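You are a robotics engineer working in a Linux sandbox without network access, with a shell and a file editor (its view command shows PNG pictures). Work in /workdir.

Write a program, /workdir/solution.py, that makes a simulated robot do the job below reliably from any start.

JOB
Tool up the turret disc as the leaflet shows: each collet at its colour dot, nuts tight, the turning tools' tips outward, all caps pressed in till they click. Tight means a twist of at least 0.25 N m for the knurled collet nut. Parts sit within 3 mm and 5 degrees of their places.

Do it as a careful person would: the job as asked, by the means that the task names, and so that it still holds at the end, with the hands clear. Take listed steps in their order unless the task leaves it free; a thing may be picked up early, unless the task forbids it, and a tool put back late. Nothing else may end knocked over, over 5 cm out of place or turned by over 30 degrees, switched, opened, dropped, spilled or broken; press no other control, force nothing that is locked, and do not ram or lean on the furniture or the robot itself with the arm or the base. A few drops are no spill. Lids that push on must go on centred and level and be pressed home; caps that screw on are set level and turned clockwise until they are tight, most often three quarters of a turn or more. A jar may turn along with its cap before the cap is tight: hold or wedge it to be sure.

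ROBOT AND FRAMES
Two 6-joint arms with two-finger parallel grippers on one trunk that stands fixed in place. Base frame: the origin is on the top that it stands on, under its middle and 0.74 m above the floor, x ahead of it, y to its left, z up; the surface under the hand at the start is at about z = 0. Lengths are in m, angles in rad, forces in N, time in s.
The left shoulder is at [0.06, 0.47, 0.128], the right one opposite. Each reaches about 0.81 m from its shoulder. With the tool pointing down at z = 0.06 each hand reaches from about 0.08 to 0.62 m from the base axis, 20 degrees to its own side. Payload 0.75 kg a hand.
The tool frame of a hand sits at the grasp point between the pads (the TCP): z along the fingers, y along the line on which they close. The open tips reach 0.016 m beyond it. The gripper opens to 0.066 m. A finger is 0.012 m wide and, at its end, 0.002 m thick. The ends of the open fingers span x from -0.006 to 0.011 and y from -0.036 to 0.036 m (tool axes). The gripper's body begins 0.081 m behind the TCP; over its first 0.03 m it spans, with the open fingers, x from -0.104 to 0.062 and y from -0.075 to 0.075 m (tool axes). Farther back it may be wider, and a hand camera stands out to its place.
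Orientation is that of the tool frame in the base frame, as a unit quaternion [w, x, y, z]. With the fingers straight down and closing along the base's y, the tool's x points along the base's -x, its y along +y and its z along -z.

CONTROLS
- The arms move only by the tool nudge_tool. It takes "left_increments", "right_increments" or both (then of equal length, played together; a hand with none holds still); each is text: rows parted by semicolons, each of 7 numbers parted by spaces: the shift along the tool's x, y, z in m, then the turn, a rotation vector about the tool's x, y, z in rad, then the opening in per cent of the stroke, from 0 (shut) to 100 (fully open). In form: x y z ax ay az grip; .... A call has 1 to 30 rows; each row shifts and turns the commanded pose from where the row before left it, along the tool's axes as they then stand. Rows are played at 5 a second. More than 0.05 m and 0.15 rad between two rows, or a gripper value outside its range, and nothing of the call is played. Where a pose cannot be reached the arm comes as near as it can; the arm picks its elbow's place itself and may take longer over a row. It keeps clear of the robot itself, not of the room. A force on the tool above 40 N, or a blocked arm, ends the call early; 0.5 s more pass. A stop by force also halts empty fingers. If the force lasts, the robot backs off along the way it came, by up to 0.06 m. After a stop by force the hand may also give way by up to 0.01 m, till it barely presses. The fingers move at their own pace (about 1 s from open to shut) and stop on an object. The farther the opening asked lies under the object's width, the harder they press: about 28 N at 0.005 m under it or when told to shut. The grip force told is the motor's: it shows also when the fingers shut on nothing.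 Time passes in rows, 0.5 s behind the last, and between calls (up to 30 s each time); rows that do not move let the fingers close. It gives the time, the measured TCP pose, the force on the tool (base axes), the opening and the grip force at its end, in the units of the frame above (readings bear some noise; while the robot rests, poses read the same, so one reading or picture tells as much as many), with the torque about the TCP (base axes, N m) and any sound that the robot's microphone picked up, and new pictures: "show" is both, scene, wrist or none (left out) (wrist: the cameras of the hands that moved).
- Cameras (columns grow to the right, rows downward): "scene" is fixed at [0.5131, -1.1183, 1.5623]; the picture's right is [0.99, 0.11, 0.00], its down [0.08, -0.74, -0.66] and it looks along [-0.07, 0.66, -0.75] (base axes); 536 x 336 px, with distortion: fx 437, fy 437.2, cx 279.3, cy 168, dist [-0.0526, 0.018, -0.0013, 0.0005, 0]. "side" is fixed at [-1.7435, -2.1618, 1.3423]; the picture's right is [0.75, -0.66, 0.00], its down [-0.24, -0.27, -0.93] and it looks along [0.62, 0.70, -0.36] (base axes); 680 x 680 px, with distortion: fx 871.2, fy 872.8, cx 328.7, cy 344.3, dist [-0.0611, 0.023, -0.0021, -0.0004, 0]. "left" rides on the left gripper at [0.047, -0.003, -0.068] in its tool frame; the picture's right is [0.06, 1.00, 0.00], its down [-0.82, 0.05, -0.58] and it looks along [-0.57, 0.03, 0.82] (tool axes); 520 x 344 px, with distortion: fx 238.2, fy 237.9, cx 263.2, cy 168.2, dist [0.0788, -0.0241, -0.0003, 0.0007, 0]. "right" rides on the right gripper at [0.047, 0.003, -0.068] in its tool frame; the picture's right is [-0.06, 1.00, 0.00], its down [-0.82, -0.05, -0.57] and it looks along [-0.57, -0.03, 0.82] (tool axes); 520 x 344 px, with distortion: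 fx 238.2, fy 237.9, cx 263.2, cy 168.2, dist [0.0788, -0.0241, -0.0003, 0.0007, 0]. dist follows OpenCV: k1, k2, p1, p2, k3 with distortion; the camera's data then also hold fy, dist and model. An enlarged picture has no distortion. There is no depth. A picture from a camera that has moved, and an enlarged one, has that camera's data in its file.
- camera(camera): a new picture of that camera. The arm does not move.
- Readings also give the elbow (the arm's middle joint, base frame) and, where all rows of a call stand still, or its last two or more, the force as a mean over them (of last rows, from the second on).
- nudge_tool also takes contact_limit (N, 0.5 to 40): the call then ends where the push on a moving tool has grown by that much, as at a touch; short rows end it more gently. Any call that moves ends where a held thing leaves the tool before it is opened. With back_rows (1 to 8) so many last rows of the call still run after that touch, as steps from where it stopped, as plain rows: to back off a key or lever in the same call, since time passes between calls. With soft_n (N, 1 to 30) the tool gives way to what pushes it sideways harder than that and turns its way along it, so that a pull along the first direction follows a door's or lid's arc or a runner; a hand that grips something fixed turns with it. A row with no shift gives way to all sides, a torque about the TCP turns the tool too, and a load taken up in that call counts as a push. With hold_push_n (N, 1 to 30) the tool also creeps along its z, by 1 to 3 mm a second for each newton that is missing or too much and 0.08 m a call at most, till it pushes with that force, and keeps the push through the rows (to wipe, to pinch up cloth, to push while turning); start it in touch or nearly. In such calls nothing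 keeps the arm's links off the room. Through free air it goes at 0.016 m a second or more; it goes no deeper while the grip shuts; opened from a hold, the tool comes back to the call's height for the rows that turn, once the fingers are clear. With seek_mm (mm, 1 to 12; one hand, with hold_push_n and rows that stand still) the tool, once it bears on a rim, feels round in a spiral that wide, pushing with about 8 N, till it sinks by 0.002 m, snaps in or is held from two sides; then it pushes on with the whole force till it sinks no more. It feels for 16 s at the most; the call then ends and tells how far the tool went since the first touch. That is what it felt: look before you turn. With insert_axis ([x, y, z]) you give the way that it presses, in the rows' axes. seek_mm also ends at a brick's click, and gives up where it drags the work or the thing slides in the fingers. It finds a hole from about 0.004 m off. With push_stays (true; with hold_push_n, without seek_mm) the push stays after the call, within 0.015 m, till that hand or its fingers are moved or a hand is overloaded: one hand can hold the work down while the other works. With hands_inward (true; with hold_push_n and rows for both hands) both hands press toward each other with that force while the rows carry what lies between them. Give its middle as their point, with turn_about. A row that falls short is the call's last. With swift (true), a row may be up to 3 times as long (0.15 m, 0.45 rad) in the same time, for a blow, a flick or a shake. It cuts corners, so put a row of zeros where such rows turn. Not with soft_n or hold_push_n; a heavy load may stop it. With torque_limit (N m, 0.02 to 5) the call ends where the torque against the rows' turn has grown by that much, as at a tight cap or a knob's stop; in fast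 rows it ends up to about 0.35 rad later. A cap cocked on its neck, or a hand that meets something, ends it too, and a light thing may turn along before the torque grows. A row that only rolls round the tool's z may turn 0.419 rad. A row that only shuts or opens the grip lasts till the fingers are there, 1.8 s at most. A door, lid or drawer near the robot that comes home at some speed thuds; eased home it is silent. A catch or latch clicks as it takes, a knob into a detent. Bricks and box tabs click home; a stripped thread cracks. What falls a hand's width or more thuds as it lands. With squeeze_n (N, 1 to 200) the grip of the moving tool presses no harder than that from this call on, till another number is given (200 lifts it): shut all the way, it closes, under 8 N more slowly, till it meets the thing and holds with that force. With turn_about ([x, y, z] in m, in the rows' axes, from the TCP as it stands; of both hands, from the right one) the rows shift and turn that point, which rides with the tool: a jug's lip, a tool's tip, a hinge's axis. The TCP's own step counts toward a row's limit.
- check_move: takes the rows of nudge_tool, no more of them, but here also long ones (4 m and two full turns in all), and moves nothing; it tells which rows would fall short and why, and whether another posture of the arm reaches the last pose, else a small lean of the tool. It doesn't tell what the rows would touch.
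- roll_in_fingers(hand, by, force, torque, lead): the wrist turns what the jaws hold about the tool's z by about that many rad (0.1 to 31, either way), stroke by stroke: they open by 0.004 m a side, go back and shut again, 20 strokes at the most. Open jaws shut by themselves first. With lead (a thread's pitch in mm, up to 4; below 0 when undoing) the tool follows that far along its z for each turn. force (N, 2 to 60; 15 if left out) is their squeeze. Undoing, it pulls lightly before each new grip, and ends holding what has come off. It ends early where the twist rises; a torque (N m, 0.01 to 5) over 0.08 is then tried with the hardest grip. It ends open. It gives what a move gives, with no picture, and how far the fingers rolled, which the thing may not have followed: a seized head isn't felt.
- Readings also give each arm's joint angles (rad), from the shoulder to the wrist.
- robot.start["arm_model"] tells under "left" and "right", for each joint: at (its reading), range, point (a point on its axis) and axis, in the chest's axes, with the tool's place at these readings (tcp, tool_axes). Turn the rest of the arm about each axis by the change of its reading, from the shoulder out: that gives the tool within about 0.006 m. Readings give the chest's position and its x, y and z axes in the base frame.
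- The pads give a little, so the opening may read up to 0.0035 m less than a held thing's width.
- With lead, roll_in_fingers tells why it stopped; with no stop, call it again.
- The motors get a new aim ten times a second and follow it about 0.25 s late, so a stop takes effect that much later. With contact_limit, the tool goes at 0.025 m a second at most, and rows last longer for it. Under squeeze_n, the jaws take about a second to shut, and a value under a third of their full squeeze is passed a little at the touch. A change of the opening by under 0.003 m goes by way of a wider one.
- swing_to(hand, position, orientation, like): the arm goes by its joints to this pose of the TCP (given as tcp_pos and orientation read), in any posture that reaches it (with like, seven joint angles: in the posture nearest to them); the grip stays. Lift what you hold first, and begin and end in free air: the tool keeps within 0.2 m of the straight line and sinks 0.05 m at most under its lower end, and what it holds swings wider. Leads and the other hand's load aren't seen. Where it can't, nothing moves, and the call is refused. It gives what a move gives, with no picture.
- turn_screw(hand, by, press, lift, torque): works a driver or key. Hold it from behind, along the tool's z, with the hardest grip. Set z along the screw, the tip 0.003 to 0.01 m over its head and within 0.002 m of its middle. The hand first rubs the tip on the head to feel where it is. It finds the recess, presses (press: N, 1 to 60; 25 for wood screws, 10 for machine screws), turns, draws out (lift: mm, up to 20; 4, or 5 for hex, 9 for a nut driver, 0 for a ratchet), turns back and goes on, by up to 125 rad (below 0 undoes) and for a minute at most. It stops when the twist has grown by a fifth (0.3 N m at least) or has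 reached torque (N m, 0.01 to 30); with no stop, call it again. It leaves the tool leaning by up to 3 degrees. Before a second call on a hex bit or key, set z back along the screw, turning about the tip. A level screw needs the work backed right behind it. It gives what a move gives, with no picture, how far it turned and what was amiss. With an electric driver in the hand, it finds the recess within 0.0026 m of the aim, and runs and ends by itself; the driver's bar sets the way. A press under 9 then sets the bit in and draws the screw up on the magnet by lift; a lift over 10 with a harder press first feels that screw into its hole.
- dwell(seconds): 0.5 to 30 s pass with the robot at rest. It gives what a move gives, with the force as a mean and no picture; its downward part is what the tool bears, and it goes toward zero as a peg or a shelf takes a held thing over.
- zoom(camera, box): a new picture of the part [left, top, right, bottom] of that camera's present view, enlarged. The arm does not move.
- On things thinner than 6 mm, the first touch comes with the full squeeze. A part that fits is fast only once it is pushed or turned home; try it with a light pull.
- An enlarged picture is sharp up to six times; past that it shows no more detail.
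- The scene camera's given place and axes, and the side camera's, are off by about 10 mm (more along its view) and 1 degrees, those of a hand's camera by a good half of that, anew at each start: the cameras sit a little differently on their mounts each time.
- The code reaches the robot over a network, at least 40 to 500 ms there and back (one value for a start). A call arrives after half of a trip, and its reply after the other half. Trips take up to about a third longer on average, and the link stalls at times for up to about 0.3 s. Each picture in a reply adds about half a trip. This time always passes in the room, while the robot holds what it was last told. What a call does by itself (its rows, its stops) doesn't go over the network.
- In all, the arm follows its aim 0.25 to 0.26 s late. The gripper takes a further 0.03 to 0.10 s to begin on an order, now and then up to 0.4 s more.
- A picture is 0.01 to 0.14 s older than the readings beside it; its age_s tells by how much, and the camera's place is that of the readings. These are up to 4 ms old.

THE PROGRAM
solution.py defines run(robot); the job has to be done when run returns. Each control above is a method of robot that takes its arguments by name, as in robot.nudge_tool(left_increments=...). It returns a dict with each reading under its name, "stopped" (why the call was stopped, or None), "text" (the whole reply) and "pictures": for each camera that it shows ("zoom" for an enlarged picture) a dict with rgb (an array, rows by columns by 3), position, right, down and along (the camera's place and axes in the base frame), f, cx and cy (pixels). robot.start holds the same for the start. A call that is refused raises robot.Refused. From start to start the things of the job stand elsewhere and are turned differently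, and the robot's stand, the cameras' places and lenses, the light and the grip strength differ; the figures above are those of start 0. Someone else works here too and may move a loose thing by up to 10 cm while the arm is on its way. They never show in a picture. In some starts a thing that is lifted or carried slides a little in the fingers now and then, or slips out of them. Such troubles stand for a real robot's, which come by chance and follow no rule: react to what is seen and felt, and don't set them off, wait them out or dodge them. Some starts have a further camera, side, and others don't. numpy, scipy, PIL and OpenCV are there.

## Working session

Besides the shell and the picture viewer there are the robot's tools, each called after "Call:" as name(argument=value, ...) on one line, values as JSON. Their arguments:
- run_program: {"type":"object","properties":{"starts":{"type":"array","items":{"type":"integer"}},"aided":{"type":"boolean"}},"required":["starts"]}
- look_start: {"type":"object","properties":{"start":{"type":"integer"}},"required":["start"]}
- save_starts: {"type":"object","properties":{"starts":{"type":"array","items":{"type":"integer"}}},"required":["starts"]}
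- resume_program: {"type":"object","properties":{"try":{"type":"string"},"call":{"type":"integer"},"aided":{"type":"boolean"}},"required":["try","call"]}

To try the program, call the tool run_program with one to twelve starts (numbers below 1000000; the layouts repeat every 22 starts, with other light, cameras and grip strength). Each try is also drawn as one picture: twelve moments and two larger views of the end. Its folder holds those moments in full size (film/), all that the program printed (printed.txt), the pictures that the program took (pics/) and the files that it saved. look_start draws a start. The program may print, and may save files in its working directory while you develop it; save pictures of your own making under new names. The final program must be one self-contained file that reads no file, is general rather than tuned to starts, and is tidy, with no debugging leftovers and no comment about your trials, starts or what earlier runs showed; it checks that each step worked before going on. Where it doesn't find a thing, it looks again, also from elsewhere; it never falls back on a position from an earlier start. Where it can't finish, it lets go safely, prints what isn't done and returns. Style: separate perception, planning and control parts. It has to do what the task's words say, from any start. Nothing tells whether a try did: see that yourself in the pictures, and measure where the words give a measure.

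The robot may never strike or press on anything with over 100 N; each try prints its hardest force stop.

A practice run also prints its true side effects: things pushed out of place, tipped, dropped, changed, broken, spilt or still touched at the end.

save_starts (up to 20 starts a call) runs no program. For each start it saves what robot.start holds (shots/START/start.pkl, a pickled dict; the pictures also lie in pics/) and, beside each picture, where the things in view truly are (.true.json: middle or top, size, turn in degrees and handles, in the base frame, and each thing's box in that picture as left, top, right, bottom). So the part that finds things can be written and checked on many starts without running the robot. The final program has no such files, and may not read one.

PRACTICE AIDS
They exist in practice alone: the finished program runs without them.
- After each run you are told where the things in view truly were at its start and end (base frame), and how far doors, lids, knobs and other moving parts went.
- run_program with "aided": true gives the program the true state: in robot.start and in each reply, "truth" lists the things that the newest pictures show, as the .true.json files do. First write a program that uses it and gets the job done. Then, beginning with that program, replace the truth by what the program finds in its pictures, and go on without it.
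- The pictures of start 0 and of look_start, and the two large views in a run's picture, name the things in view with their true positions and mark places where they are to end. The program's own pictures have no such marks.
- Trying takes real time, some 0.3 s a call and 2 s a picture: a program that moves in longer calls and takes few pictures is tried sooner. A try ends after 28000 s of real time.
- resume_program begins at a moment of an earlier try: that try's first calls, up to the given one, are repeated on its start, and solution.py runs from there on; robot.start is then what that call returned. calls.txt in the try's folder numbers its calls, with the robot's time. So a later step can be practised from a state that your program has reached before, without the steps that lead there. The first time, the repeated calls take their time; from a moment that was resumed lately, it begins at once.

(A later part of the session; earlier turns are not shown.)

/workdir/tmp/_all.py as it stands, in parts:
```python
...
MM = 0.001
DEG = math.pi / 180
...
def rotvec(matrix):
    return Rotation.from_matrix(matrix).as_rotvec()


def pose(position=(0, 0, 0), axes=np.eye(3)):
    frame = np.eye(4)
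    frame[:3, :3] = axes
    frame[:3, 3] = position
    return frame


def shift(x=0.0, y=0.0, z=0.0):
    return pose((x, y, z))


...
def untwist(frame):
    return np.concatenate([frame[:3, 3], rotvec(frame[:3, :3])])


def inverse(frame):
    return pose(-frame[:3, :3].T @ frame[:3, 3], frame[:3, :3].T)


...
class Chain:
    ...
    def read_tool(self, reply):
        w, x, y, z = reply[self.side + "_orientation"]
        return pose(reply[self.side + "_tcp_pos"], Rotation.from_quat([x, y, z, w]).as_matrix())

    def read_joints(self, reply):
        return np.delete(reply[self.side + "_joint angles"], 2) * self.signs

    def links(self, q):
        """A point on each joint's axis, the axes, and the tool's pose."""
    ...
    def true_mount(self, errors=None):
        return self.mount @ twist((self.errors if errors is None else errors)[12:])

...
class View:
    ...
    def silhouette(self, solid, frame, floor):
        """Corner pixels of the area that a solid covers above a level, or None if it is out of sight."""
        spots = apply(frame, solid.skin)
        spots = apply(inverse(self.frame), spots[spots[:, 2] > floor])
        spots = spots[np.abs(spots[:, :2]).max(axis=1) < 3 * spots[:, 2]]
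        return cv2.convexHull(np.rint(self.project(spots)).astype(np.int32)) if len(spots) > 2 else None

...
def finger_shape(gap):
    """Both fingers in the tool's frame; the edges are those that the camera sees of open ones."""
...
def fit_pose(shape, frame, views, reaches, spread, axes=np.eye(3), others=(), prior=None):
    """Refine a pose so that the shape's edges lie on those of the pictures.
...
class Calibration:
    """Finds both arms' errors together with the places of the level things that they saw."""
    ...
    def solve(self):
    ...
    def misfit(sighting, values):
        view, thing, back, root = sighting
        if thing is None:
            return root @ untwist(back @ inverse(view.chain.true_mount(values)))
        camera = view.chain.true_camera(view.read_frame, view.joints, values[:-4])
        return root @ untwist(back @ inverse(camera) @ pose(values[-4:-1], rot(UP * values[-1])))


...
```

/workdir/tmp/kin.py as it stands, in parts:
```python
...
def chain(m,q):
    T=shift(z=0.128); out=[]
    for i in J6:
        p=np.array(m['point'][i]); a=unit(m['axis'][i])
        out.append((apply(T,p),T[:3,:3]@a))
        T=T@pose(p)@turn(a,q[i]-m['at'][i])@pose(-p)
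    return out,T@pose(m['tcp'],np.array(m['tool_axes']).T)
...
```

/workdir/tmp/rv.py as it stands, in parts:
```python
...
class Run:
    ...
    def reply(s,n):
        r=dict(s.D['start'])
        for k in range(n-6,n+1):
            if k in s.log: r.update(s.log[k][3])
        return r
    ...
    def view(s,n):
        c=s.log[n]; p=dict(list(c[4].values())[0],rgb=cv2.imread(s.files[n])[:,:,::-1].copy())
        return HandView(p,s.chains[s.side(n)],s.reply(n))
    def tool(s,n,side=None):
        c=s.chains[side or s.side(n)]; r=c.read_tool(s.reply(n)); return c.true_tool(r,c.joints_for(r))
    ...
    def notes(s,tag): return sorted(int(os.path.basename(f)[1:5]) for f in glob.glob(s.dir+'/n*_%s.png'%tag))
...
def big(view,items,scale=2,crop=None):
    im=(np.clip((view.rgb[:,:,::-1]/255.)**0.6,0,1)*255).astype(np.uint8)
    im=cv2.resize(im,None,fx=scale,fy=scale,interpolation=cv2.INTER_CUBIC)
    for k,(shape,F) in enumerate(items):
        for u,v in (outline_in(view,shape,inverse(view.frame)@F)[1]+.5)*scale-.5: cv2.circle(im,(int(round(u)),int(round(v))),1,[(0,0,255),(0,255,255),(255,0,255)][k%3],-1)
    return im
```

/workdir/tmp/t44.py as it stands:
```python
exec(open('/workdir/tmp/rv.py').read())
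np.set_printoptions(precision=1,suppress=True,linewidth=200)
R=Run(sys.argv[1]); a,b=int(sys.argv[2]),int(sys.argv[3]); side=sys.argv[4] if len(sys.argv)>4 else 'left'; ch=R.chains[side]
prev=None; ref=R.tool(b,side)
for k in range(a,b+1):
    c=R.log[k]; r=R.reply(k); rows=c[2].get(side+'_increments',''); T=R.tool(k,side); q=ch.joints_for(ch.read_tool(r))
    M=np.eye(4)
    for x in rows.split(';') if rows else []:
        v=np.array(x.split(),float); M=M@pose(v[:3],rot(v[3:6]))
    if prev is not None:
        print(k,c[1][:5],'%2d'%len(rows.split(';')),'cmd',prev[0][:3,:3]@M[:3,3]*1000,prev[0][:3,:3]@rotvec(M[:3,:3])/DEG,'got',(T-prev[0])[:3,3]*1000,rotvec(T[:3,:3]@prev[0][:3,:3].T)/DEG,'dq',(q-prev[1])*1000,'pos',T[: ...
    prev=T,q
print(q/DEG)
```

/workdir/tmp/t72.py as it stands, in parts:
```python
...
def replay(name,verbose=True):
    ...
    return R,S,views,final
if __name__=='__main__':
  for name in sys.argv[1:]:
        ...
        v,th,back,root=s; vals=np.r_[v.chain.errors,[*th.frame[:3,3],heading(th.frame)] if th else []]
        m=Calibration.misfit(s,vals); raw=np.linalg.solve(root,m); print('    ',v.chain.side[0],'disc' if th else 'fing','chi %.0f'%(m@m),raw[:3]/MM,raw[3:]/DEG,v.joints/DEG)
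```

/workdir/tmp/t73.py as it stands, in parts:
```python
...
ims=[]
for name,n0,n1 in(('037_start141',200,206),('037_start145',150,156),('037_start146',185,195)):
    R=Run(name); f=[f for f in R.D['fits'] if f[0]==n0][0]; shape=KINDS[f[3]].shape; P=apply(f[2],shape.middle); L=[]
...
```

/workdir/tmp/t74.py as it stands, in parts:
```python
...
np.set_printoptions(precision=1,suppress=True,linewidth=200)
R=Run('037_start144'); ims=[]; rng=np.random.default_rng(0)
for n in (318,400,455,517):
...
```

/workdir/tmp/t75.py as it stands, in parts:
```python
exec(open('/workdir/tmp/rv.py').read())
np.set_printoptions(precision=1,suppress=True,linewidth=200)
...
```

```bash
cd /workdir; grep -n "spot drill" runs/037_start142/dev.txt | head -3; awk '/== the spot drill/,0' runs/037_start142/dev.txt | cut -c1-260 | head -60; cat tmp/show.py
```

```text
125:[615] == the spot drill at station 2 t=778 real 835
126:[615] pick spot drill [538.2 -23.4  38. ] up 1.0 r p29 h49 w8 c1.9 o24
129:[630] insert the spot drill at station 2 r p30 h49 w8 c1.2 o24
[615] == the spot drill at station 2 t=778 real 835
[615] pick spot drill [538.2 -23.4  38. ] up 1.0 r p29 h49 w8 c1.9 o24
[618]  pre 0.55 [ 2.1 -2.9  0. ]
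[625]  grabbed gap 6.6 [ 0.8  0.1  0.8 -0.   0.2 -0. ]
[630] insert the spot drill at station 2 r p30 h49 w8 c1.2 o24
[634]  held 0.68/7 [0.4 1.5 0.3] [ 0.  -0.4  0. ]
[636]  seat disc 0.71/262 [ 2.6 -2.1  0. ]
[637]  seat red collet 0.75/27 [-0.9  0.5  0.1]
[646]  lower False (0.3, 0) 0.8,-1.1,52 -0.1,-1.3,50 0.7,0.5,43 -0.8,0.3,43 -0.4,0.6,38 -0.4,1.0,37 0.1,-0.9,34 -0.4,-0.8,31(5N) -3.6,-0.7,31(11N)
[651]  held 0.61/41 [ 2.   0.8 -0.6] [0.3 7.3 0.3]
[653]  seat disc 0.74/211 [ 2.4 -1.3  0.3]
[654]  seat red collet 0.83/54 [-0.9  0.3  0. ]
[662]  lower False (0.3, 0) -0.0,1.4,44 -0.8,1.5,40 -0.0,0.6,36(4N) -0.2,0.6,32(6N) -1.3,0.5,32(7N) -1.6,0.5,31(8N) -3.4,0.6,31(11N)
[667]  held 0.68/36 [0.1 0.7 2.3] [0.3 0.6 0.3]
[667] insert the spot drill at station 2 r p22 h49 w8 c2.6 o24
[671]  held 0.54/29 [-0.4  0.6 -2. ] [-0.  -0.4 -0. ]
[673]  seat disc 0.57/215 [ 2.5 -1.   1.1]
[674]  seat red collet 0.90/42 [-0.7  0.2  0. ]
[680]  lower False (0.3, 0) -3.4,-0.3,54 0.3,-1.4,37 -0.3,0.6,36 -0.9,1.2,33 -0.9,1.4,30(7N) -2.9,1.5,30(10N)
[685]  held 0.67/32 [1.4 0.7 0.1] [0.1 0.1 0.1]
[687]  seat disc 0.59/220 [ 2.6 -1.2  1.3]
[688]  seat red collet 0.94/44 [-0.9  0.3  0. ]
[695]  lower False (0.3, 0) 0.1,0.8,45 0.2,1.1,40 0.9,0.8,34 0.2,1.1,31 -1.9,1.0,30(8N) -4.1,1.0,29(9N)
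[700]  held 0.60/29 [ 1.1  0.5 -0.3] [0.2 0.9 0.1]
[702]  seat disc 0.54/219 [ 2.5 -1.2  1.1]
[703]  seat red collet 0.44/61 [ 0.1 -0.1  0. ]
[712]  lower False (-1, 0) -1.5,0.3,49 -2.0,0.2,44(5N) -1.0,-0.3,35 -1.4,0.3,32(4N) -2.0,0.6,29 -1.7,0.3,20 -0.1,2.6,11(5N) -0.1,6.3,6(5N)
[718]  held 0.52/38 [-0.2  2.  -0. ] [ 0.1 -0.8  0.1]
[720]  seat disc 0.55/218 [ 2.5 -1.3  1.1]
[721]  seat red collet 0.82/49 [-1.2  0.3  0. ]
[729]  lower False (1.5, 0) 0.1,1.1,47 1.2,0.0,36 1.6,-0.2,32 0.8,0.2,29 0.9,-0.0,18 0.9,0.0,11 1.6,1.2,7(5N) 2.4,3.1,5(8N)
[735]  held 0.74/5 [1.8 0.1 0.4] [ 0.  -0.4  0. ]
[737]  seat disc 0.56/218 [ 2.5 -1.1  1.1]
[738]  seat red collet 0.94/32 [-0.9  0.5 -0. ]
[746]  lower False (0.3, 0) -1.6,1.0,51 -0.4,0.6,42 1.1,0.1,32 0.6,0.8,30 -0.2,1.1,23 -0.0,1.2,16 -0.1,1.5,8 0.8,3.1,5(7N)
[752]  held 0.72/37 [0.1 2.2 0.3] [0.3 0.1 0.2]
[754]  seat disc 0.54/217 [ 2.3 -1.4  1.2]
[755]  seat red collet 0.83/52 [-0.9  0.5 -0. ]
[763]  lower True (0.3, 1.3) -0.0,1.0,40 0.3,1.5,35 0.9,1.0,31 1.1,1.2,22 0.5,2.0,16 0.4,2.2,9 0.6,4.0,5(5N)
[770]  done 0.00 [0. 0. 0.] tilt 0.0
[776]  done 0.00 [0. 0. 0.] tilt 0.0
[776] TROUBLE the spot drill is not in its seat
import sys,glob,cv2,numpy as np
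run=sys.argv[1]; ims=[]
for n in sys.argv[3:]:
    f=glob.glob('/workdir/runs/%s/n%04d_*.png'%(run,int(n)))[0]
    im=(np.clip((cv2.imread(f)/255.)**0.7,0,1)*255).astype(np.uint8); im=cv2.resize(im,None,fx=1.25,fy=1.25,interpolation=cv2.INTER_CUBIC)
    cv2.putText(im,f.split('/')[-1][1:-4],(4,16),0,0.55,(0,255,255),2); ims.append(im)
nc=int(sys.argv[2]); h=max(i.shape[0] for i in ims); w=max(i.shape[1] for i in ims)
ims=[np.pad(i,((0,h-i.shape[0]),(0,w-i.shape[1]),(0,0))) for i in ims]
while len(ims)%nc: ims.append(np.zeros_like(ims[0]))
cv2.imwrite('/workdir/tmp/v.png',np.vstack([np.hstack(ims[i:i+nc]) for i in range(0,len(ims),nc)]))
```

```bash
cd /workdir; python tmp/show.py 037_start142 3 634 651 654 718 735 752; python tmp/t44.py 037_start142 700 765 r | cut -c1-200
```

```text
Traceback (most recent call last):
  File "/workdir/tmp/t44.py", line 3, in <module>
    R=Run(sys.argv[1]); a,b=int(sys.argv[2]),int(sys.argv[3]); side=sys.argv[4] if len(sys.argv)>4 else 'left'; ch=R.chains[side]
                                                                                                                   ~~~~~~~~^^^^^^
KeyError: 'r'
```

View /workdir/tmp/v.png

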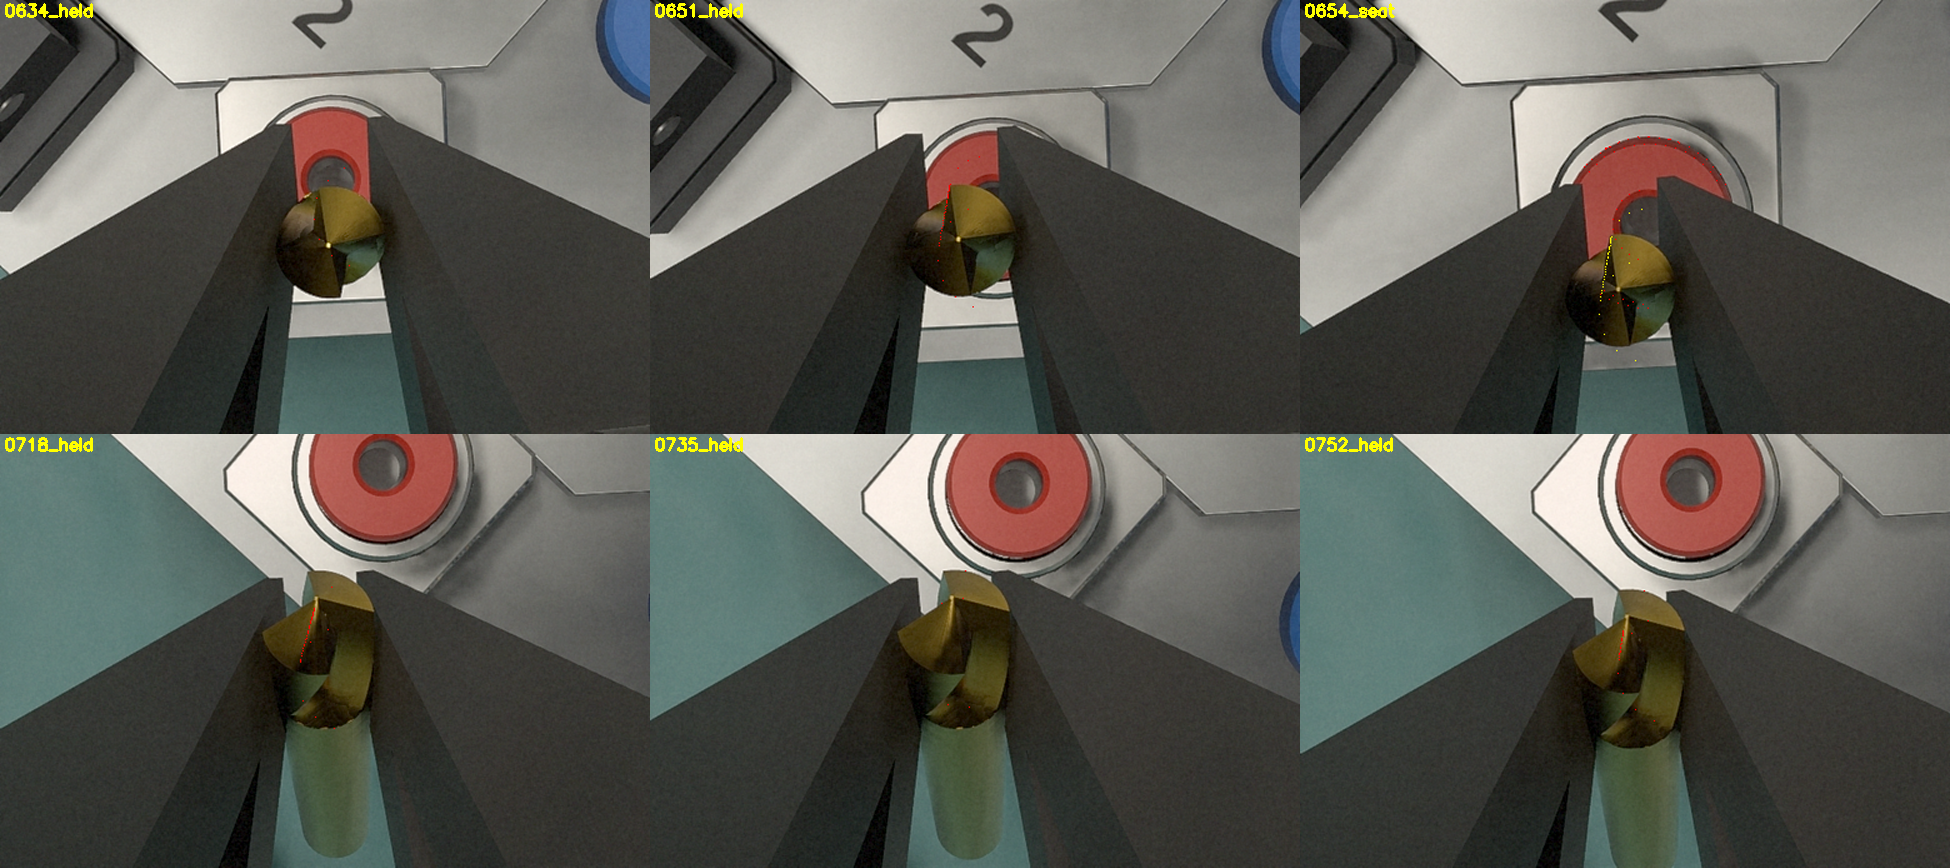

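```bash
cd /workdir; cat > tmp/t78.py <<'E'
exec(open('/workdir/tmp/rv.py').read())
np.set_printoptions(precision=1,suppress=True,linewidth=200)
ims=[]
for name,n in [('037_start142',634),('037_start142',718),('037_start144',318),('037_start139',None),('037_start140',None),('037_start145',None)]:
    R=Run(name); n=n or R.notes('held')[0]; v=R.view(n); tool=R.tool(n); sh=finger_shape(round(v.gap/MM,1))
    im=big(v,[],1.25)
    for s in sh.solids:
        c=v.silhouette(s,tool,-np.inf)
        if c is not None: cv2.polylines(im,[(c*1.25).astype(np.int32)],True,(0,255,255),1)
    cv2.putText(im,'%s %d gap %.1f'%(name,n,v.gap/MM),(4,16),0,.55,(0,0,255),2); ims.append(im)
h=max(i.shape[0] for i in ims); w=max(i.shape[1] for i in ims); ims=[np.pad(i,((0,h-i.shape[0]),(0,w-i.shape[1]),(0,0))) for i in ims]
cv2.imwrite('/workdir/tmp/v.png',np.vstack([np.hstack(ims[:3]),np.hstack(ims[3:])]))
E
python tmp/t78.py
```

```text
(no output)
```

View /workdir/tmp/v.png

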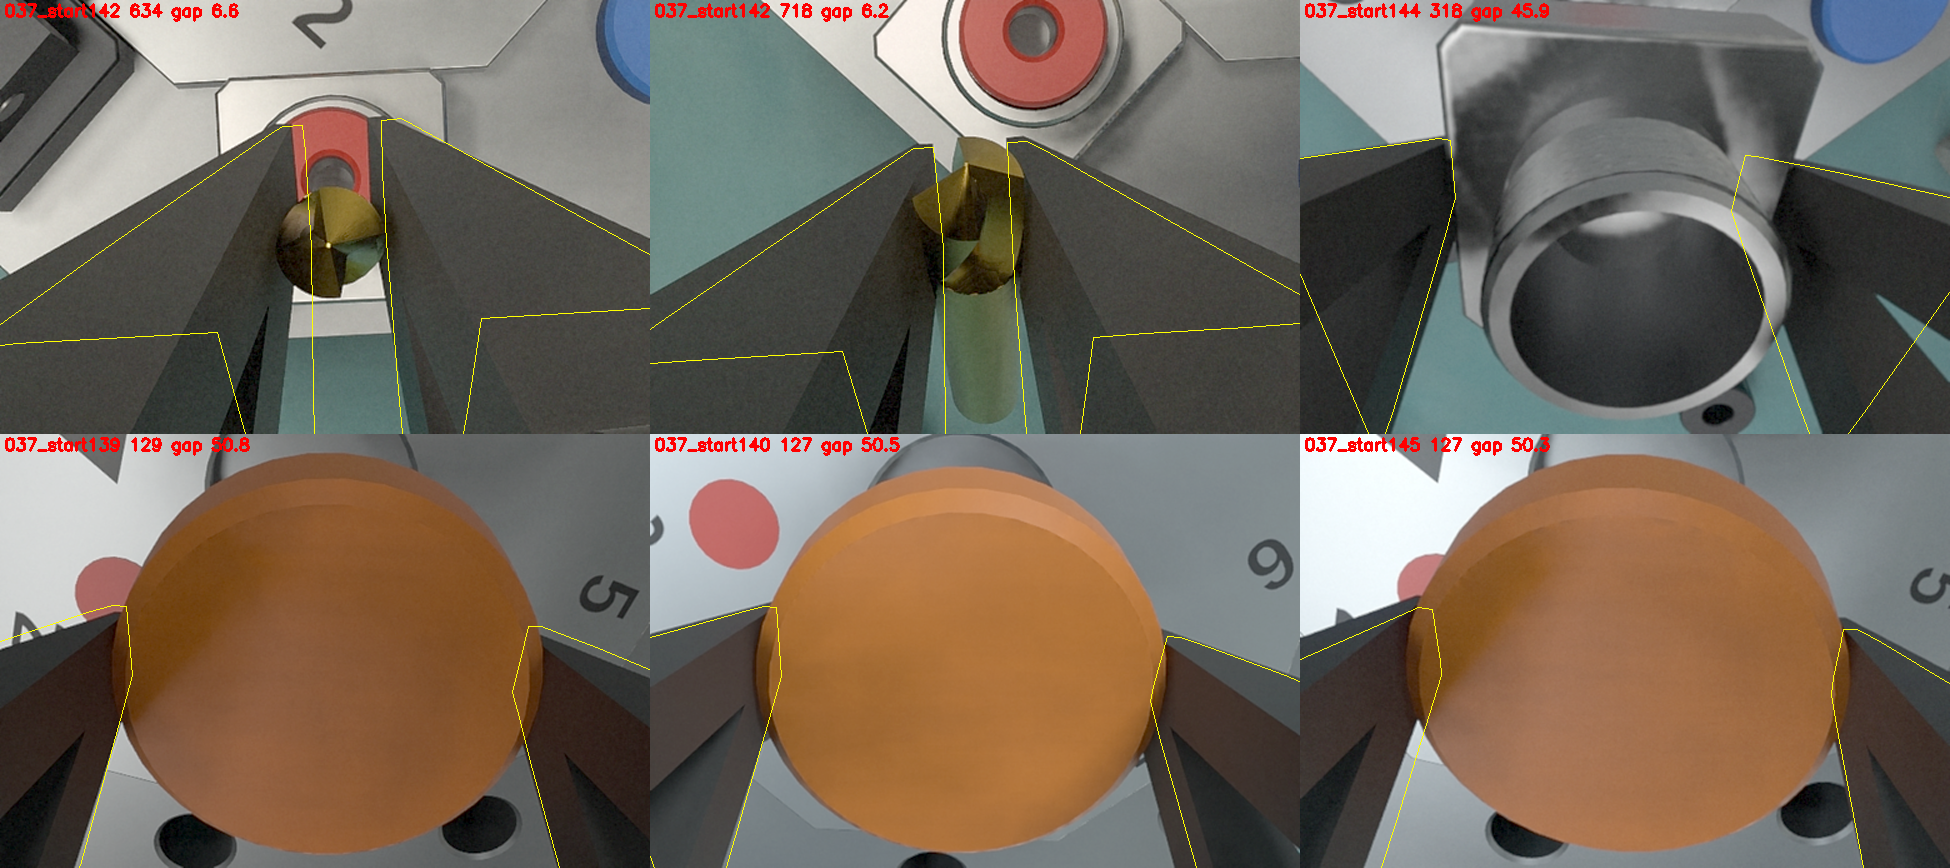

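```bash
cd /workdir; cat > tmp/t79.py <<'E'
exec(open('/workdir/tmp/t72.py').read().split("if __name__")[0])
ims=[]
for name,side in [('037_start144','left'),('037_start142','right'),('037_start140','left'),('037_start145','left')]:
    R,S,views,final=replay(name)
    for s in S.calibration.sightings:
        v,th,back,root=s
        if th is None:
            m=Calibration.misfit(s,v.chain.errors); raw=np.linalg.solve(root,m); print(name,v.chain.side,'chi %.0f'%(m@m),raw[:3]/MM,raw[3:]/DEG,'mount',v.chain.errors[12:15]/MM,v.chain.errors[15:]/DEG)
            if v.chain.side==side:
                sh=finger_shape(round(v.gap/MM,1)); im=big(v,[(sh,v.frame@inverse(back)),(sh,v.frame@inverse(v.chain.true_mount()))],3); ims.append(im[im.shape[0]*2//5:])
h=max(i.shape[0] for i in ims); w=max(i.shape[1] for i in ims); ims=[np.pad(i,((0,h-i.shape[0]),(0,w-i.shape[1]),(0,0))) for i in ims]
cv2.imwrite('/workdir/tmp/v.png',np.vstack(ims[:2]))
E
python tmp/t79.py; grep -m3 insert runs/037_start144/dev.txt; awk -F'[][]' '$2>290 && $2<330' runs/037_start144/dev.txt | cut -c1-150
```

```text
037_start144 left chi 5 [ 0.1  0.3 -0.2] [ 0.4 -0.6  0.1] mount [-4.3  6.  11.4] [-0.1  0.1  0.2]
037_start144 right chi 3 [ 0.2 -0.2  0.2] [-0.   0.5 -0. ] mount [ -0.7  -0.5 -13.5] [-0.3  0.   0.2]
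037_start142 left chi 2 [ 0.4 -0.3  0. ] [0.1 0.2 0. ] mount [ 0.7  0.7 -8.9] [ 0.  -0.1 -0.2]
037_start142 right chi 1 [ 0.  -0.2  0.1] [0.1 0.2 0.1] mount [-2.   0.7 -8.5] [0.4 0.1 0.4]
037_start140 left chi 32 [-1.3 -0.6  1.6] [ 1.  -0.3  0.2] mount [ -2.7   2.6 -12.1] [ 0.   0.9 -0.7]
037_start140 right chi 5 [ 0.6 -0.3 -0.1] [-0.3 -0.  -0.1] mount [ 0.  -2.1  5.3] [ 0.3 -0.4  0.4]
037_start145 right chi 0 [-0.  -0.1  0.1] [-0.  0.  0.] mount [-0.6  3.7 -7.7] [-0.1  0.1  0.8]
[124] insert the orange cap in the middle l p0 h13 w52 c0.0 o66
[175] insert the blue cap at station 3 l p-5 h14 w32 c0.1 o48
[208] insert the blue cap at station 6 l p0 h13 w32 c0.2 o48
[296]  lower True (0.3, 0) -2.1,0.3,49 1.0,0.1,52 3.5,0.1,51 0.0,0.3,42 1.0,0.3,40 0.2,0.1,36 0.9,0.2,35 1.5,0.2,35 -0.0,0.5,30 0.2,0.3,29 0.7,0.4,27 
[303]  done 0.49 [1.5 0.3 0.9] tilt 0.2
[303] == the collet holder at station 2 t=432 real 507
[303] pick collet holder [221.8 436.5  37.3] up 1.0 l p0 h37 w46 c0.0 o62
[305]  pre 0.57 [ 0.3  1.1 -0.4]
[312]  grabbed gap 45.9 [ 1.  -0.1  0.6  0.3  0.5 -0.5]
[316] insert the collet holder at station 2 l p0 h36 w46 c0.1 o62
[318]  held 0.19/175 [0.2 1.8 0.5] [ 0.3 -0.4 -0.1]
[320]  seat disc 0.74/59 [ 1.5 -1.  -0.2]
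```

View /workdir/tmp/v.png

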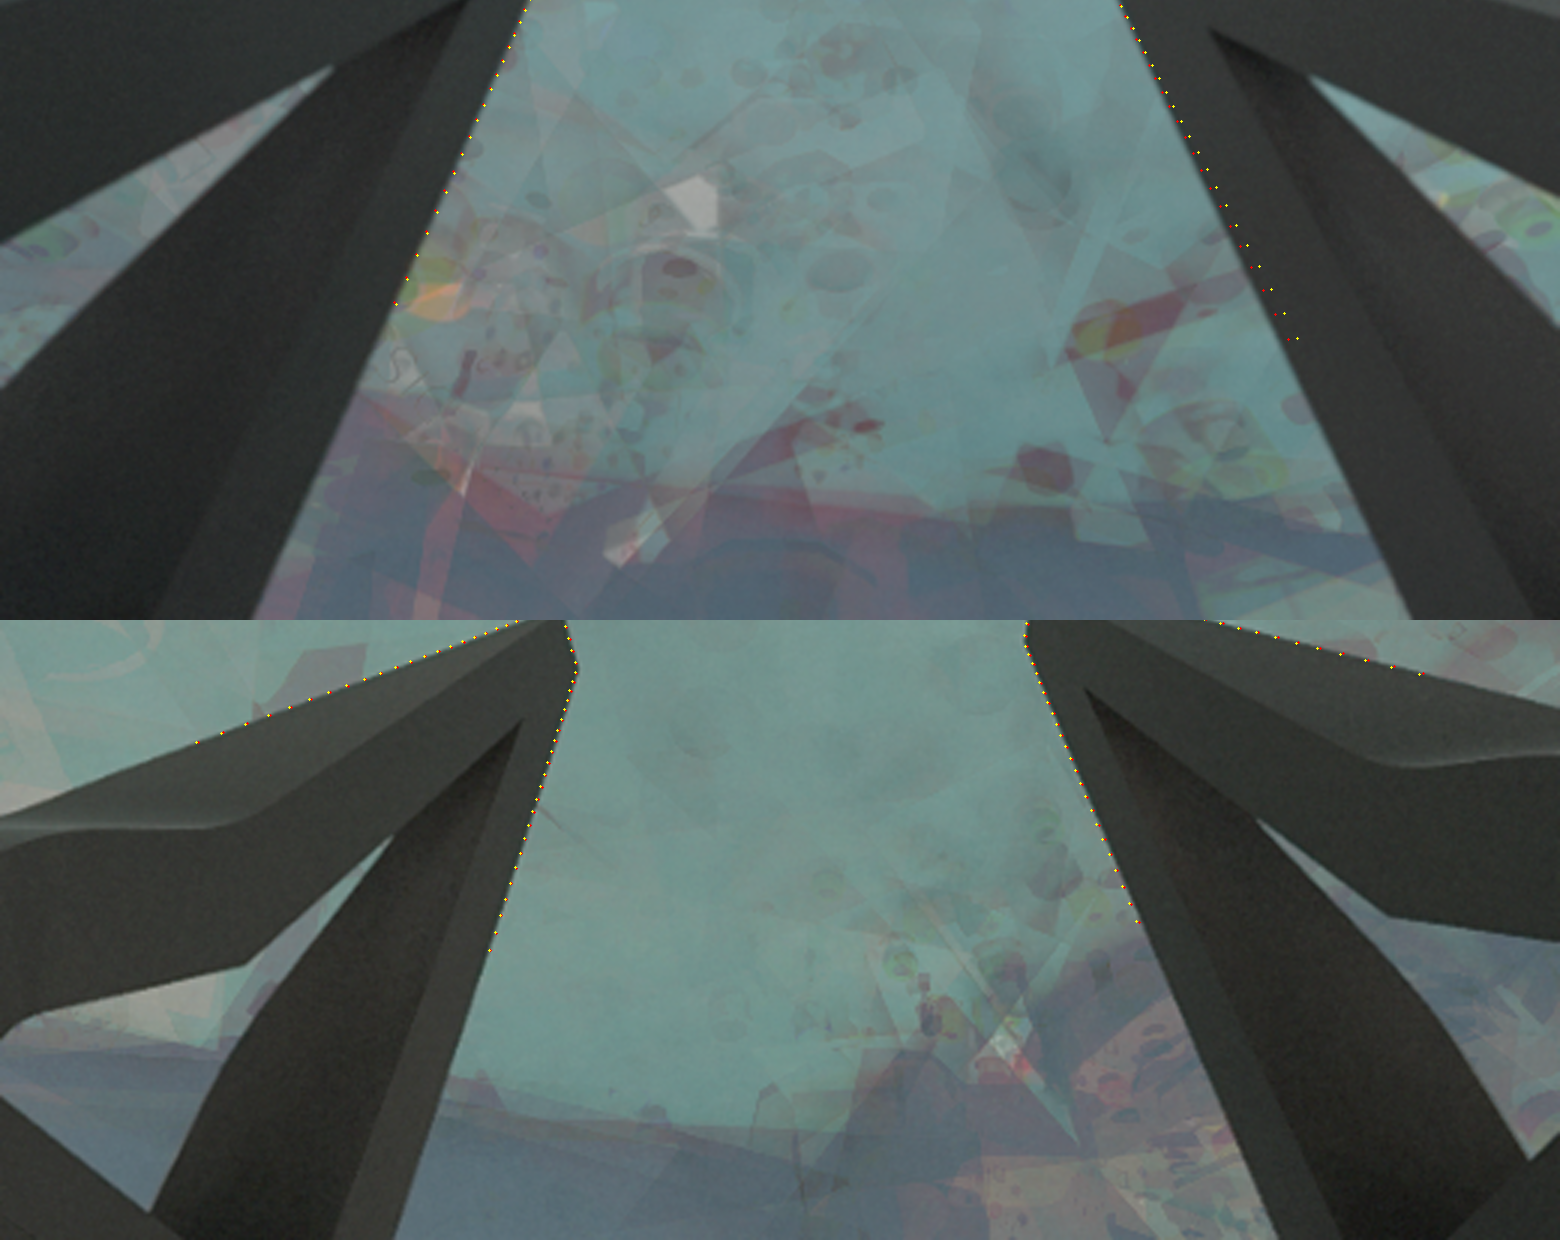

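```bash
cd /workdir; cat > tmp/t80.py <<'E'
exec(open('/workdir/tmp/rv.py').read())
np.set_printoptions(precision=1,suppress=True,linewidth=200)
for name in sys.argv[1:]:
    R=Run(name); out={'left':[],'right':[]}
    for tag in('held','pre'):
      for n in R.notes(tag)[:14]:
        v=R.view(n); tool=R.tool(n); sh=finger_shape(round(v.gap/MM,1)); v.blocked[:]=False
        f=max((fit_pose(sh,tool@shift(y=y*MM),[v],np.array([1.5,1,.7,.5])*MM,[1*MM,3*MM,1*MM,.1*DEG,.1*DEG,.1*DEG],tool[:3,:3]) for y in(-2,0,2)),key=lambda f:f.support)
        d=(inverse(tool)@f.frame)[:3,3]/MM
        if f.seen>25: out[R.side(n)].append('%s%.0f:%+.1f(%.1f)'%(tag[0],v.gap/MM,d[1],f.support))
    for k in out: print(name[-3:],k[0],' '.join(out[k]))
E
python tmp/t80.py 037_start139 037_start142 037_start143 037_start144 037_start140 037_start145
```

```text
139 l h51:-0.3(0.4) h31:+0.1(0.5) h30:-0.4(0.4) h30:-0.2(0.5) h46:-0.3(0.4) h46:-0.1(0.4) h46:+0.4(0.3) h46:-0.1(0.4) h46:-0.8(0.5) h32:-2.0(0.4) h32:-1.0(0.3) p66:-0.0(0.9) p48:-0.0(0.9) p62:-0.0(0.9) p62:+0.0(0.9) p62:+1.1(0.9) p48:+0.5(1.0) p48:-0.4(0.9) p41:-0.1(0.9) p41:+0.1(0.9)
139 r h24:-0.3(0.5) h24:+0.4(0.4) h24:+0.4(0.4) p41:+0.5(0.8) p41:+0.3(0.9)
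142 l h51:+0.5(0.5) h31:-0.4(0.5) h31:-0.2(0.4) h31:-0.1(0.4) h31:+0.0(0.5) h30:-0.3(0.5) h30:+0.2(0.5) h30:+0.3(0.5) h46:+0.8(0.3) h46:-0.2(0.4) h46:-1.5(0.4) h46:+0.3(0.3) h32:-2.0(0.3) p66:+0.4(0.9) p48:+1.0(0.9) p48:+0.6(0.9) p62:+0.7(0.9) p62:+0.8(0.9) p62:+0.9(0.9) p62:+0.2(0.9) p48:-0.4(0.9) p41:-0.6(0.8)
142 r h24:-0.6(0.5)
143 l h50:+0.1(0.5) h30:+0.3(0.5) h30:-0.3(0.4) h30:+0.2(0.4) h30:+0.2(0.5) h46:+0.2(0.3) h46:+0.5(0.3) h46:+2.1(0.2) h46:+0.5(0.3) h46:+1.9(0.2) h32:-0.2(0.3) h32:-0.2(0.2) h32:-0.4(0.3) p66:+0.5(0.9) p62:-0.1(0.9) p62:-1.0(0.5) p62:+0.3(0.8) p48:+0.8(0.9) p48:+0.3(0.8)
143 r h24:+0.1(0.5) p41:-0.4(0.9)
144 l h50:+0.6(0.4) h30:+1.5(0.5) h30:-0.2(0.5) h30:+0.3(0.5) h46:+0.5(0.4) h46:+1.0(0.4) h46:+1.3(0.4) h46:+1.0(0.4) h46:+1.6(0.4) h46:+1.6(0.4) h46:+1.4(0.5) h46:+1.6(0.4) h46:+1.1(0.5) h46:+1.3(0.5) p66:+0.2(0.9) p62:-0.2(0.9) p62:+0.3(0.9)
144 r 
140 l h50:-0.2(0.4) h30:-0.2(0.6) h30:-0.6(0.5) h30:-0.4(0.5) h30:-0.4(0.5) h30:-1.5(0.4) h30:-0.2(0.5) h30:-0.1(0.5) h30:+0.0(0.6) h30:-1.3(0.4) h30:-1.2(0.4) h30:-0.0(0.5) h30:-1.6(0.4) h30:-0.1(0.4) p66:+0.3(0.4) p48:+0.6(0.6) p48:+0.3(0.5) p48:+0.3(0.5) p36:+0.5(0.5)
140 r 
145 l h50:-1.6(0.3) p66:-0.4(0.9)
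145 r 
```

```bash
cd /workdir; cat > tmp/t81.py <<'E'
exec(open('/workdir/tmp/rv.py').read())
np.set_printoptions(precision=2,suppress=True,linewidth=200)
R=Run(sys.argv[1]); out=[]
for n in sorted(R.files):
    if R.side(n)!='left' or R.log[n][1]!='camera': continue
    v=R.view(n); ch=v.chain; rel=untwist(inverse(ch.mount)@inverse(ch.read_tool(R.reply(n)))@v.read_frame)
    s=''
    if v.gap>0.06:
        tool=v.frame@inverse(ch.true_mount()); sh=finger_shape(round(v.gap/MM,1)); v.blocked[:]=False
        f=max((fit_pose(sh,tool@shift(y=y*MM),[v],np.array([1.5,1,.7,.5])*MM,[1*MM,3*MM,1*MM,.1*DEG,.1*DEG,.1*DEG],tool[:3,:3]) for y in(-2,0,2)),key=lambda f:f.support)
        s='%s %.2f'%((inverse(tool)@f.frame)[:3,3]/MM,f.support)+' tool y up %.2f'%tool[2,1]
    print(n,rel[:3]/MM,rel[3:]/DEG,'gap %.1f'%(v.gap/MM),s)
    out.append(n)
    if len(out)>34: break
E
python tmp/t81.py 037_start142
```

```text
7 [ 0.58 -0.59  0.37] [ 0.04 -0.06  0.09] gap 65.9 [-0.38  0.27 -0.14] 0.87 tool y up -0.01
9 [-0.72  0.44  0.21] [-0.02 -0.05 -0.04] gap 65.9 [-0.42  0.27  0.01] 0.80 tool y up 0.08
11 [-1.51 -0.58 -0.27] [0.01 0.05 0.11] gap 65.9 [-0.42  0.26  0.06] 0.82 tool y up 0.11
13 [-0.54 -0.02  0.08] [-0.14 -0.05  0.09] gap 65.9 [-0.41  0.25 -0.04] 0.87 tool y up -0.12
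15 [-0.02 -0.09 -0.07] [-0.07  0.02  0.04] gap 65.9 [-0.43  0.27 -0.02] 0.86 tool y up -0.15
17 [ 0.37  0.22 -0.13] [-0.04 -0.05  0.  ] gap 65.9 [-0.41  0.25 -0.03] 0.87 tool y up -0.12
20 [-1.11 -0.6  -0.26] [ 0.1  -0.16  0.27] gap 65.9 [-0.43  0.28  0.02] 0.85 tool y up -0.13
22 [ 0.3  -1.08 -0.49] [-0.    0.06  0.05] gap 65.9 [-0.38  0.27 -0.2 ] 0.89 tool y up 0.13
24 [-0.37 -0.45 -0.12] [-0.12  0.04 -0.08] gap 65.9 [-0.45  0.26  0.03] 0.85 tool y up -0.14
26 [ 0.02 -1.3  -0.36] [-0.06  0.05  0.08] gap 65.9 [-0.41  0.29  0.04] 0.80 tool y up 0.38
28 [-0.13 -1.67 -0.49] [-0.09  0.05  0.1 ] gap 65.9 [-0.41  0.28 -0.01] 0.85 tool y up -0.08
30 [ 0.05 -0.48  0.13] [-0.13  0.03  0.06] gap 65.9 [-0.4   0.31 -0.04] 0.88 tool y up -0.11
59 [ 0.03 -0.47  0.08] [-0.06  0.07 -0.  ] gap 65.9 [-0.4   0.26  0.  ] 0.85 tool y up 0.01
61 [ 0.06 -0.2  -0.12] [-0.1   0.05  0.11] gap 65.9 [-0.41  0.28 -0.07] 0.88 tool y up -0.12
129 [ 0.42 -1.31 -0.34] [-0.07 -0.03  0.1 ] gap 50.6 
161 [-0.9  -0.28  0.45] [-0.09 -0.08  0.12] gap 30.6 
198 [-0.43  0.03  0.7 ] [-0.02  0.01  0.04] gap 30.6 
213 [-0.35  0.38  0.28] [-0.07  0.1   0.08] gap 30.6 
228 [-0.18  0.27  0.31] [-0.04  0.03 -0.02] gap 30.6 
262 [ 0.04 -1.15  0.02] [-0.16  0.03  0.04] gap 30.2 
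278 [ 0.38 -0.87 -0.29] [-0.12 -0.01 -0.01] gap 30.2 
293 [ 0.59 -1.09 -0.23] [-0.03  0.14  0.16] gap 30.2 
325 [ 0.36 -1.02 -0.42] [-0.    0.11  0.06] gap 45.8 
362 [-0.78 -2.3   0.09] [-0.2  -0.07  0.18] gap 45.8 
399 [ 0.02 -0.98 -0.15] [0.01 0.06 0.09] gap 45.8 
437 [-0.    0.01 -0.19] [-0.18 -0.09 -0.01] gap 45.8 
479 [-0.02 -1.62  0.07] [-0.05  0.1   0.02] gap 31.7 
557 [-1.1  -1.21 -0.21] [ 0.01 -0.05  0.16] gap 23.8 
596 [ 0.06  0.67 -0.02] [-0.03 -0.04  0.09] gap 23.5 
778 [ 0.18 -0.34 -0.01] [-0.06 -0.03  0.06] gap 65.4 [-0.41  0.27 -0.03] 0.87 tool y up 0.07
780 [ 0.18  0.   -0.01] [ 0.04 -0.05  0.07] gap 65.4 [-0.45  0.28  0.02] 0.85 tool y up 0.06
782 [ 0.15 -0.9  -0.6 ] [-0.05 -0.01  0.07] gap 65.4 [-0.4   0.27 -0.02] 0.86 tool y up -0.07
784 [-0.87 -1.33 -0.94] [-0.02  0.05  0.09] gap 65.4 [-0.42  0.29 -0.06] 0.87 tool y up 0.42
786 [-1.08 -1.25 -0.88] [-0.01  0.04  0.1 ] gap 65.4 [-0.4   0.28 -0.08] 0.87 tool y up 0.18
788 [-0.46 -1.46 -0.89] [-0.03 -0.01  0.03] gap 65.4 [-0.38  0.29 -0.13] 0.87 tool y up -0.09
```

```bash
cd /workdir; cat > tmp/t82.py <<'E'
exec(open('/workdir/tmp/rv.py').read())
np.set_printoptions(precision=2,suppress=True,linewidth=200)
R=Run('037_start142'); ch=R.chains['left']
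for n in list(range(358,366))+list(range(476,482)):
    c=R.log[n]; r=c[3]; s=''
    if c[4]:
        v=R.view(n); s='cam-implied tcp %s age %s'%((v.read_frame@inverse(ch.mount))[:3,3]*1000,list(c[4].values())[0].get('age_s'))
    print(n,c[1],r.get('t'),np.array(r.get('left_tcp_pos',[]))*1000,s)
print(R.log[362][3]); print(R.log[362][4])
E
python tmp/t82.py
```

```text
358 nudge_tool 501.4 [585.5 566.9  90.6] 
359 nudge_tool 507.0 [289.1  72.  149.7] 
360 zoom None [] cam-implied tcp [289.84  73.53 149.6 ] age 0.056
361 nudge_tool 508.3 [293.6  71.6 133.8] 
362 camera None [] cam-implied tcp [294.06  73.36 132.54] age 0.03
363 nudge_tool 509.3 [294.1  70.8 132.6] 
364 nudge_tool 510.1 [294.1  71.  129.7] 
365 nudge_tool 510.9 [292.3  70.1 126. ] 
476 nudge_tool 627.1 [267.8 141.6 177.6] 
477 zoom None [] cam-implied tcp [267.85 142.62 177.33] age 0.04
478 nudge_tool 628.4 [266.  141.7 153.3] 
479 camera None [] cam-implied tcp [266.09 142.93 152.34] age 0.041
480 nudge_tool 629.4 [266.5 141.2 151.1] 
481 nudge_tool 630.3 [266.  140.5 148.1] 
{'stopped': None, 'text': 'taken', 'taken': ''}
{'left': {'position': array([0.32, 0.11, 0.2 ]), 'right': array([ 0.74, -0.67,  0.04]), 'down': array([-0.57, -0.59,  0.57]), 'along': array([-0.36, -0.44, -0.82]), 'f': 238.2, 'cx': 263.2, 'cy': 168.2, 'fy': 237.9, 'dist': array([ 0.08, -0.02, -0.  ,  0.  ,  0.  ]), 'model': 'radial', 'age_s': 0.03}}
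```

```bash
cd /workdir; cat > tmp/t83.py <<'E'
exec(open('/workdir/tmp/rv.py').read())
np.set_printoptions(precision=2,suppress=True,linewidth=200)
for name in sys.argv[1:]:
    R=Run(name); D={}
    for n,c in R.log.items():
        if not c[4] or n-1 not in R.log: continue
        side=c[2]['camera']; ch=R.chains[side]; p=list(c[4].values())[0]
        F=pose(p['position'],Rotation.from_matrix(np.column_stack([p['right'],p['down'],p['along']])).as_matrix())@inverse(ch.mount)
        q=R.log[n-1]
        if q[4]:
            if q[2]['camera']!=side: continue
            p=list(q[4].values())[0]; P=pose(p['position'],Rotation.from_matrix(np.column_stack([p['right'],p['down'],p['along']])).as_matrix())@inverse(ch.mount); key='pic-pic'
        elif side+'_increments' in q[2]:
            rows=np.array([r.split() for r in q[2][side+'_increments'].split(';')],float); P=ch.read_tool(q[3]); key='rows %s'%('1-3' if len(rows)<4 else '4-8' if len(rows)<9 else '9+')
        else: continue
        D.setdefault(key,[]).append((F-P)[:3,3]/MM)
    # nudge followed by a rest
    for n,c in R.log.items():
        for side in R.chains:
            k=side+'_increments'
            if k in c[2] and n-1 in R.log and k in R.log[n-1][2]:
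                rows=np.array([r.split() for r in c[2][k].split(';')],float); prev=np.array([r.split() for r in R.log[n-1][2][k].split(';')],float)
                if not rows[:,:6].any() and len(prev)==1: D.setdefault('step-rest',[]).append((np.array(c[3][side+'_tcp_pos'])-R.log[n-1][3][side+'_tcp_pos'])/MM)
    for k,v in sorted(D.items()):
        v=np.array(v); print(name[-3:],k,len(v),'mean',v.mean(0),'norm pct',np.percentile(np.linalg.norm(v,axis=1),[50,90,100]))
E
python tmp/t83.py 037_start139 037_start142 037_start143 037_start144
```

```text
139 pic-pic 37 mean [-0.02  0.   -0.04] norm pct [0.1  0.2  0.89]
139 rows 1-3 66 mean [ 0.09 -0.52 -0.01] norm pct [0.87 1.38 1.57]
139 rows 4-8 10 mean [ 0.07 -0.52  0.04] norm pct [0.9  1.33 1.64]
139 rows 9+ 87 mean [ 0.   -0.4  -0.03] norm pct [0.82 1.38 1.77]
139 step-rest 58 mean [ 0.07 -0.02 -1.  ] norm pct [0.95 3.32 6.77]
142 pic-pic 30 mean [-0.    0.01 -0.02] norm pct [0.1  0.15 0.64]
142 rows 1-3 36 mean [ 0.15  0.71 -0.13] norm pct [1.02 1.59 2.21]
142 rows 4-8 29 mean [-0.26  0.64 -0.09] norm pct [1.05 1.63 2.07]
142 rows 9+ 64 mean [ 0.31  0.53 -0.11] norm pct [0.92 1.61 2.08]
142 step-rest 26 mean [ 0.06  0.2  -0.17] norm pct [0.67 1.68 2.84]
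143 pic-pic 27 mean [ 0.   -0.    0.02] norm pct [0.1  0.17 0.42]
143 rows 1-3 38 mean [-0.18  1.01 -0.11] norm pct [1.23 1.95 3.06]
143 rows 4-8 14 mean [-0.12  0.79  0.05] norm pct [0.98 1.79 1.98]
143 rows 9+ 66 mean [ 0.08  0.69 -0.05] norm pct [0.98 1.65 2.8 ]
143 step-rest 31 mean [-0.02  0.12 -0.75] norm pct [1.35 2.87 8.32]
144 pic-pic 17 mean [-0.09  0.05  0.  ] norm pct [0.1  0.4  0.41]
144 rows 1-3 47 mean [ 1.53 -0.74 -0.  ] norm pct [1.94 2.16 2.51]
144 rows 4-8 3 mean [ 0.11 -0.03 -0.07] norm pct [0.41 0.5  0.52]
144 rows 9+ 50 mean [ 0.55 -0.18 -0.11] norm pct [0.91 1.67 2.16]
144 step-rest 12 mean [-0.27  0.   -0.08] norm pct [0.5  1.04 1.69]
```

```bash
cd /workdir; cat > tmp/t84.py <<'E'
exec(open('/workdir/tmp/rv.py').read())
np.set_printoptions(precision=2,suppress=True,linewidth=200)
for name in sys.argv[1:]:
  R=Run(name)
  for side,ch in R.chains.items():
    A=[];B=[];J=[];RO=[]
    for n,c in R.log.items():
        if not c[4] or n-1 not in R.log or c[2]['camera']!=side: continue
        q=R.log[n-1]
        if side+'_increments' not in q[2]: continue
        p=list(c[4].values())[0]; C=pose(p['position'],Rotation.from_matrix(np.column_stack([p['right'],p['down'],p['along']])).as_matrix())
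        P=ch.read_tool(q[3]); F=C@inverse(ch.mount)
        A.append(np.hstack([np.eye(3),P[:3,:3]])); B.append((F-P)[:3,3]/MM); J.append((ch.links(ch.read_joints(q[3]))[2]-P)[:3,3]/MM); RO.append(rotvec(F[:3,:3]@P[:3,:3].T)/DEG)
    if len(A)<12: continue
    A=np.array(A);B=np.array(B);J=np.array(J)
    x=np.linalg.lstsq(A.reshape(-1,6),B.ravel(),rcond=None)[0]; res=B-A@x
    print(name[-3:],side[0],len(B),'base',x[:3],'tool',x[3:],'rms',B.std(0),'->',res.std(0),'| joints FK - tcp',J.mean(0),J.std(0),'rot',np.std(RO,0))
E
python tmp/t84.py 037_start139 037_start142 037_start143 037_start144 037_start140
```

```text
139 l 102 base [-0.38 -0.49 -0.41] tool [-0.58  0.43 -0.44] rms [0.45 0.58 0.33] -> [0.27 0.27 0.32] | joints FK - tcp [-0.   -0.14 -0.02] [0.23 0.25 0.33] rot [0.07 0.07 0.08]
139 r 61 base [-0.02 -0.45  0.16] tool [-0.14  0.68  0.21] rms [0.57 0.46 0.43] -> [0.29 0.23 0.4 ] | joints FK - tcp [ 0.03 -0.08 -0.14] [0.27 0.2  0.36] rot [0.06 0.09 0.07]
142 l 77 base [ 0.73  0.66 -0.5 ] tool [ 0.56 -0.67 -0.36] rms [0.48 0.63 0.32] -> [0.21 0.21 0.3 ] | joints FK - tcp [ 0.25  0.03 -0.05] [0.25 0.24 0.32] rot [0.07 0.06 0.07]
142 r 52 base [-0.01  0.53  0.52] tool [-0.03 -0.83  0.65] rms [0.74 0.52 0.27] -> [0.22 0.23 0.24] | joints FK - tcp [0.2  0.01 0.03] [0.28 0.24 0.35] rot [0.06 0.07 0.07]
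143 l 76 base [ 0.6   0.79 -0.08] tool [ 0.6  -0.9  -0.14] rms [0.56 0.77 0.37] -> [0.25 0.32 0.35] | joints FK - tcp [-0.11  0.07  0.03] [0.26 0.24 0.33] rot [0.09 0.11 0.08]
143 r 42 base [-0.14  0.56  0.38] tool [-0.32 -0.49  0.58] rms [0.54 0.34 0.36] -> [0.28 0.22 0.34] | joints FK - tcp [-0.15  0.    0.04] [0.3  0.3  0.38] rot [0.09 0.09 0.07]
144 l 81 base [ 0.71 -0.73 -0.11] tool [ 0.56  0.87 -0.05] rms [0.77 0.6  0.27] -> [0.22 0.18 0.25] | joints FK - tcp [ 0.05  0.14 -0.08] [0.19 0.26 0.32] rot [0.07 0.08 0.08]
144 r 19 base [0.62 0.02 0.42] tool [0.58 0.09 0.46] rms [0.47 0.45 0.23] -> [0.16 0.24 0.19] | joints FK - tcp [0.16 0.06 0.11] [0.25 0.2  0.19] rot [0.08 0.07 0.06]
140 l 157 base [ 0.39 -0.92 -0.45] tool [ 0.58  0.98 -0.45] rms [0.93 0.46 0.43] -> [0.19 0.2  0.37] | joints FK - tcp [-0.12  0.05  0.19] [0.3  0.24 0.36] rot [0.07 0.06 0.06]
140 r 19 base [ 0.58 -0.21  0.74] tool [0.52 0.16 0.74] rms [0.5  0.43 0.19] -> [0.31 0.24 0.18] | joints FK - tcp [-0.07 -0.05  0.25] [0.23 0.21 0.28] rot [0.08 0.1  0.09]
```

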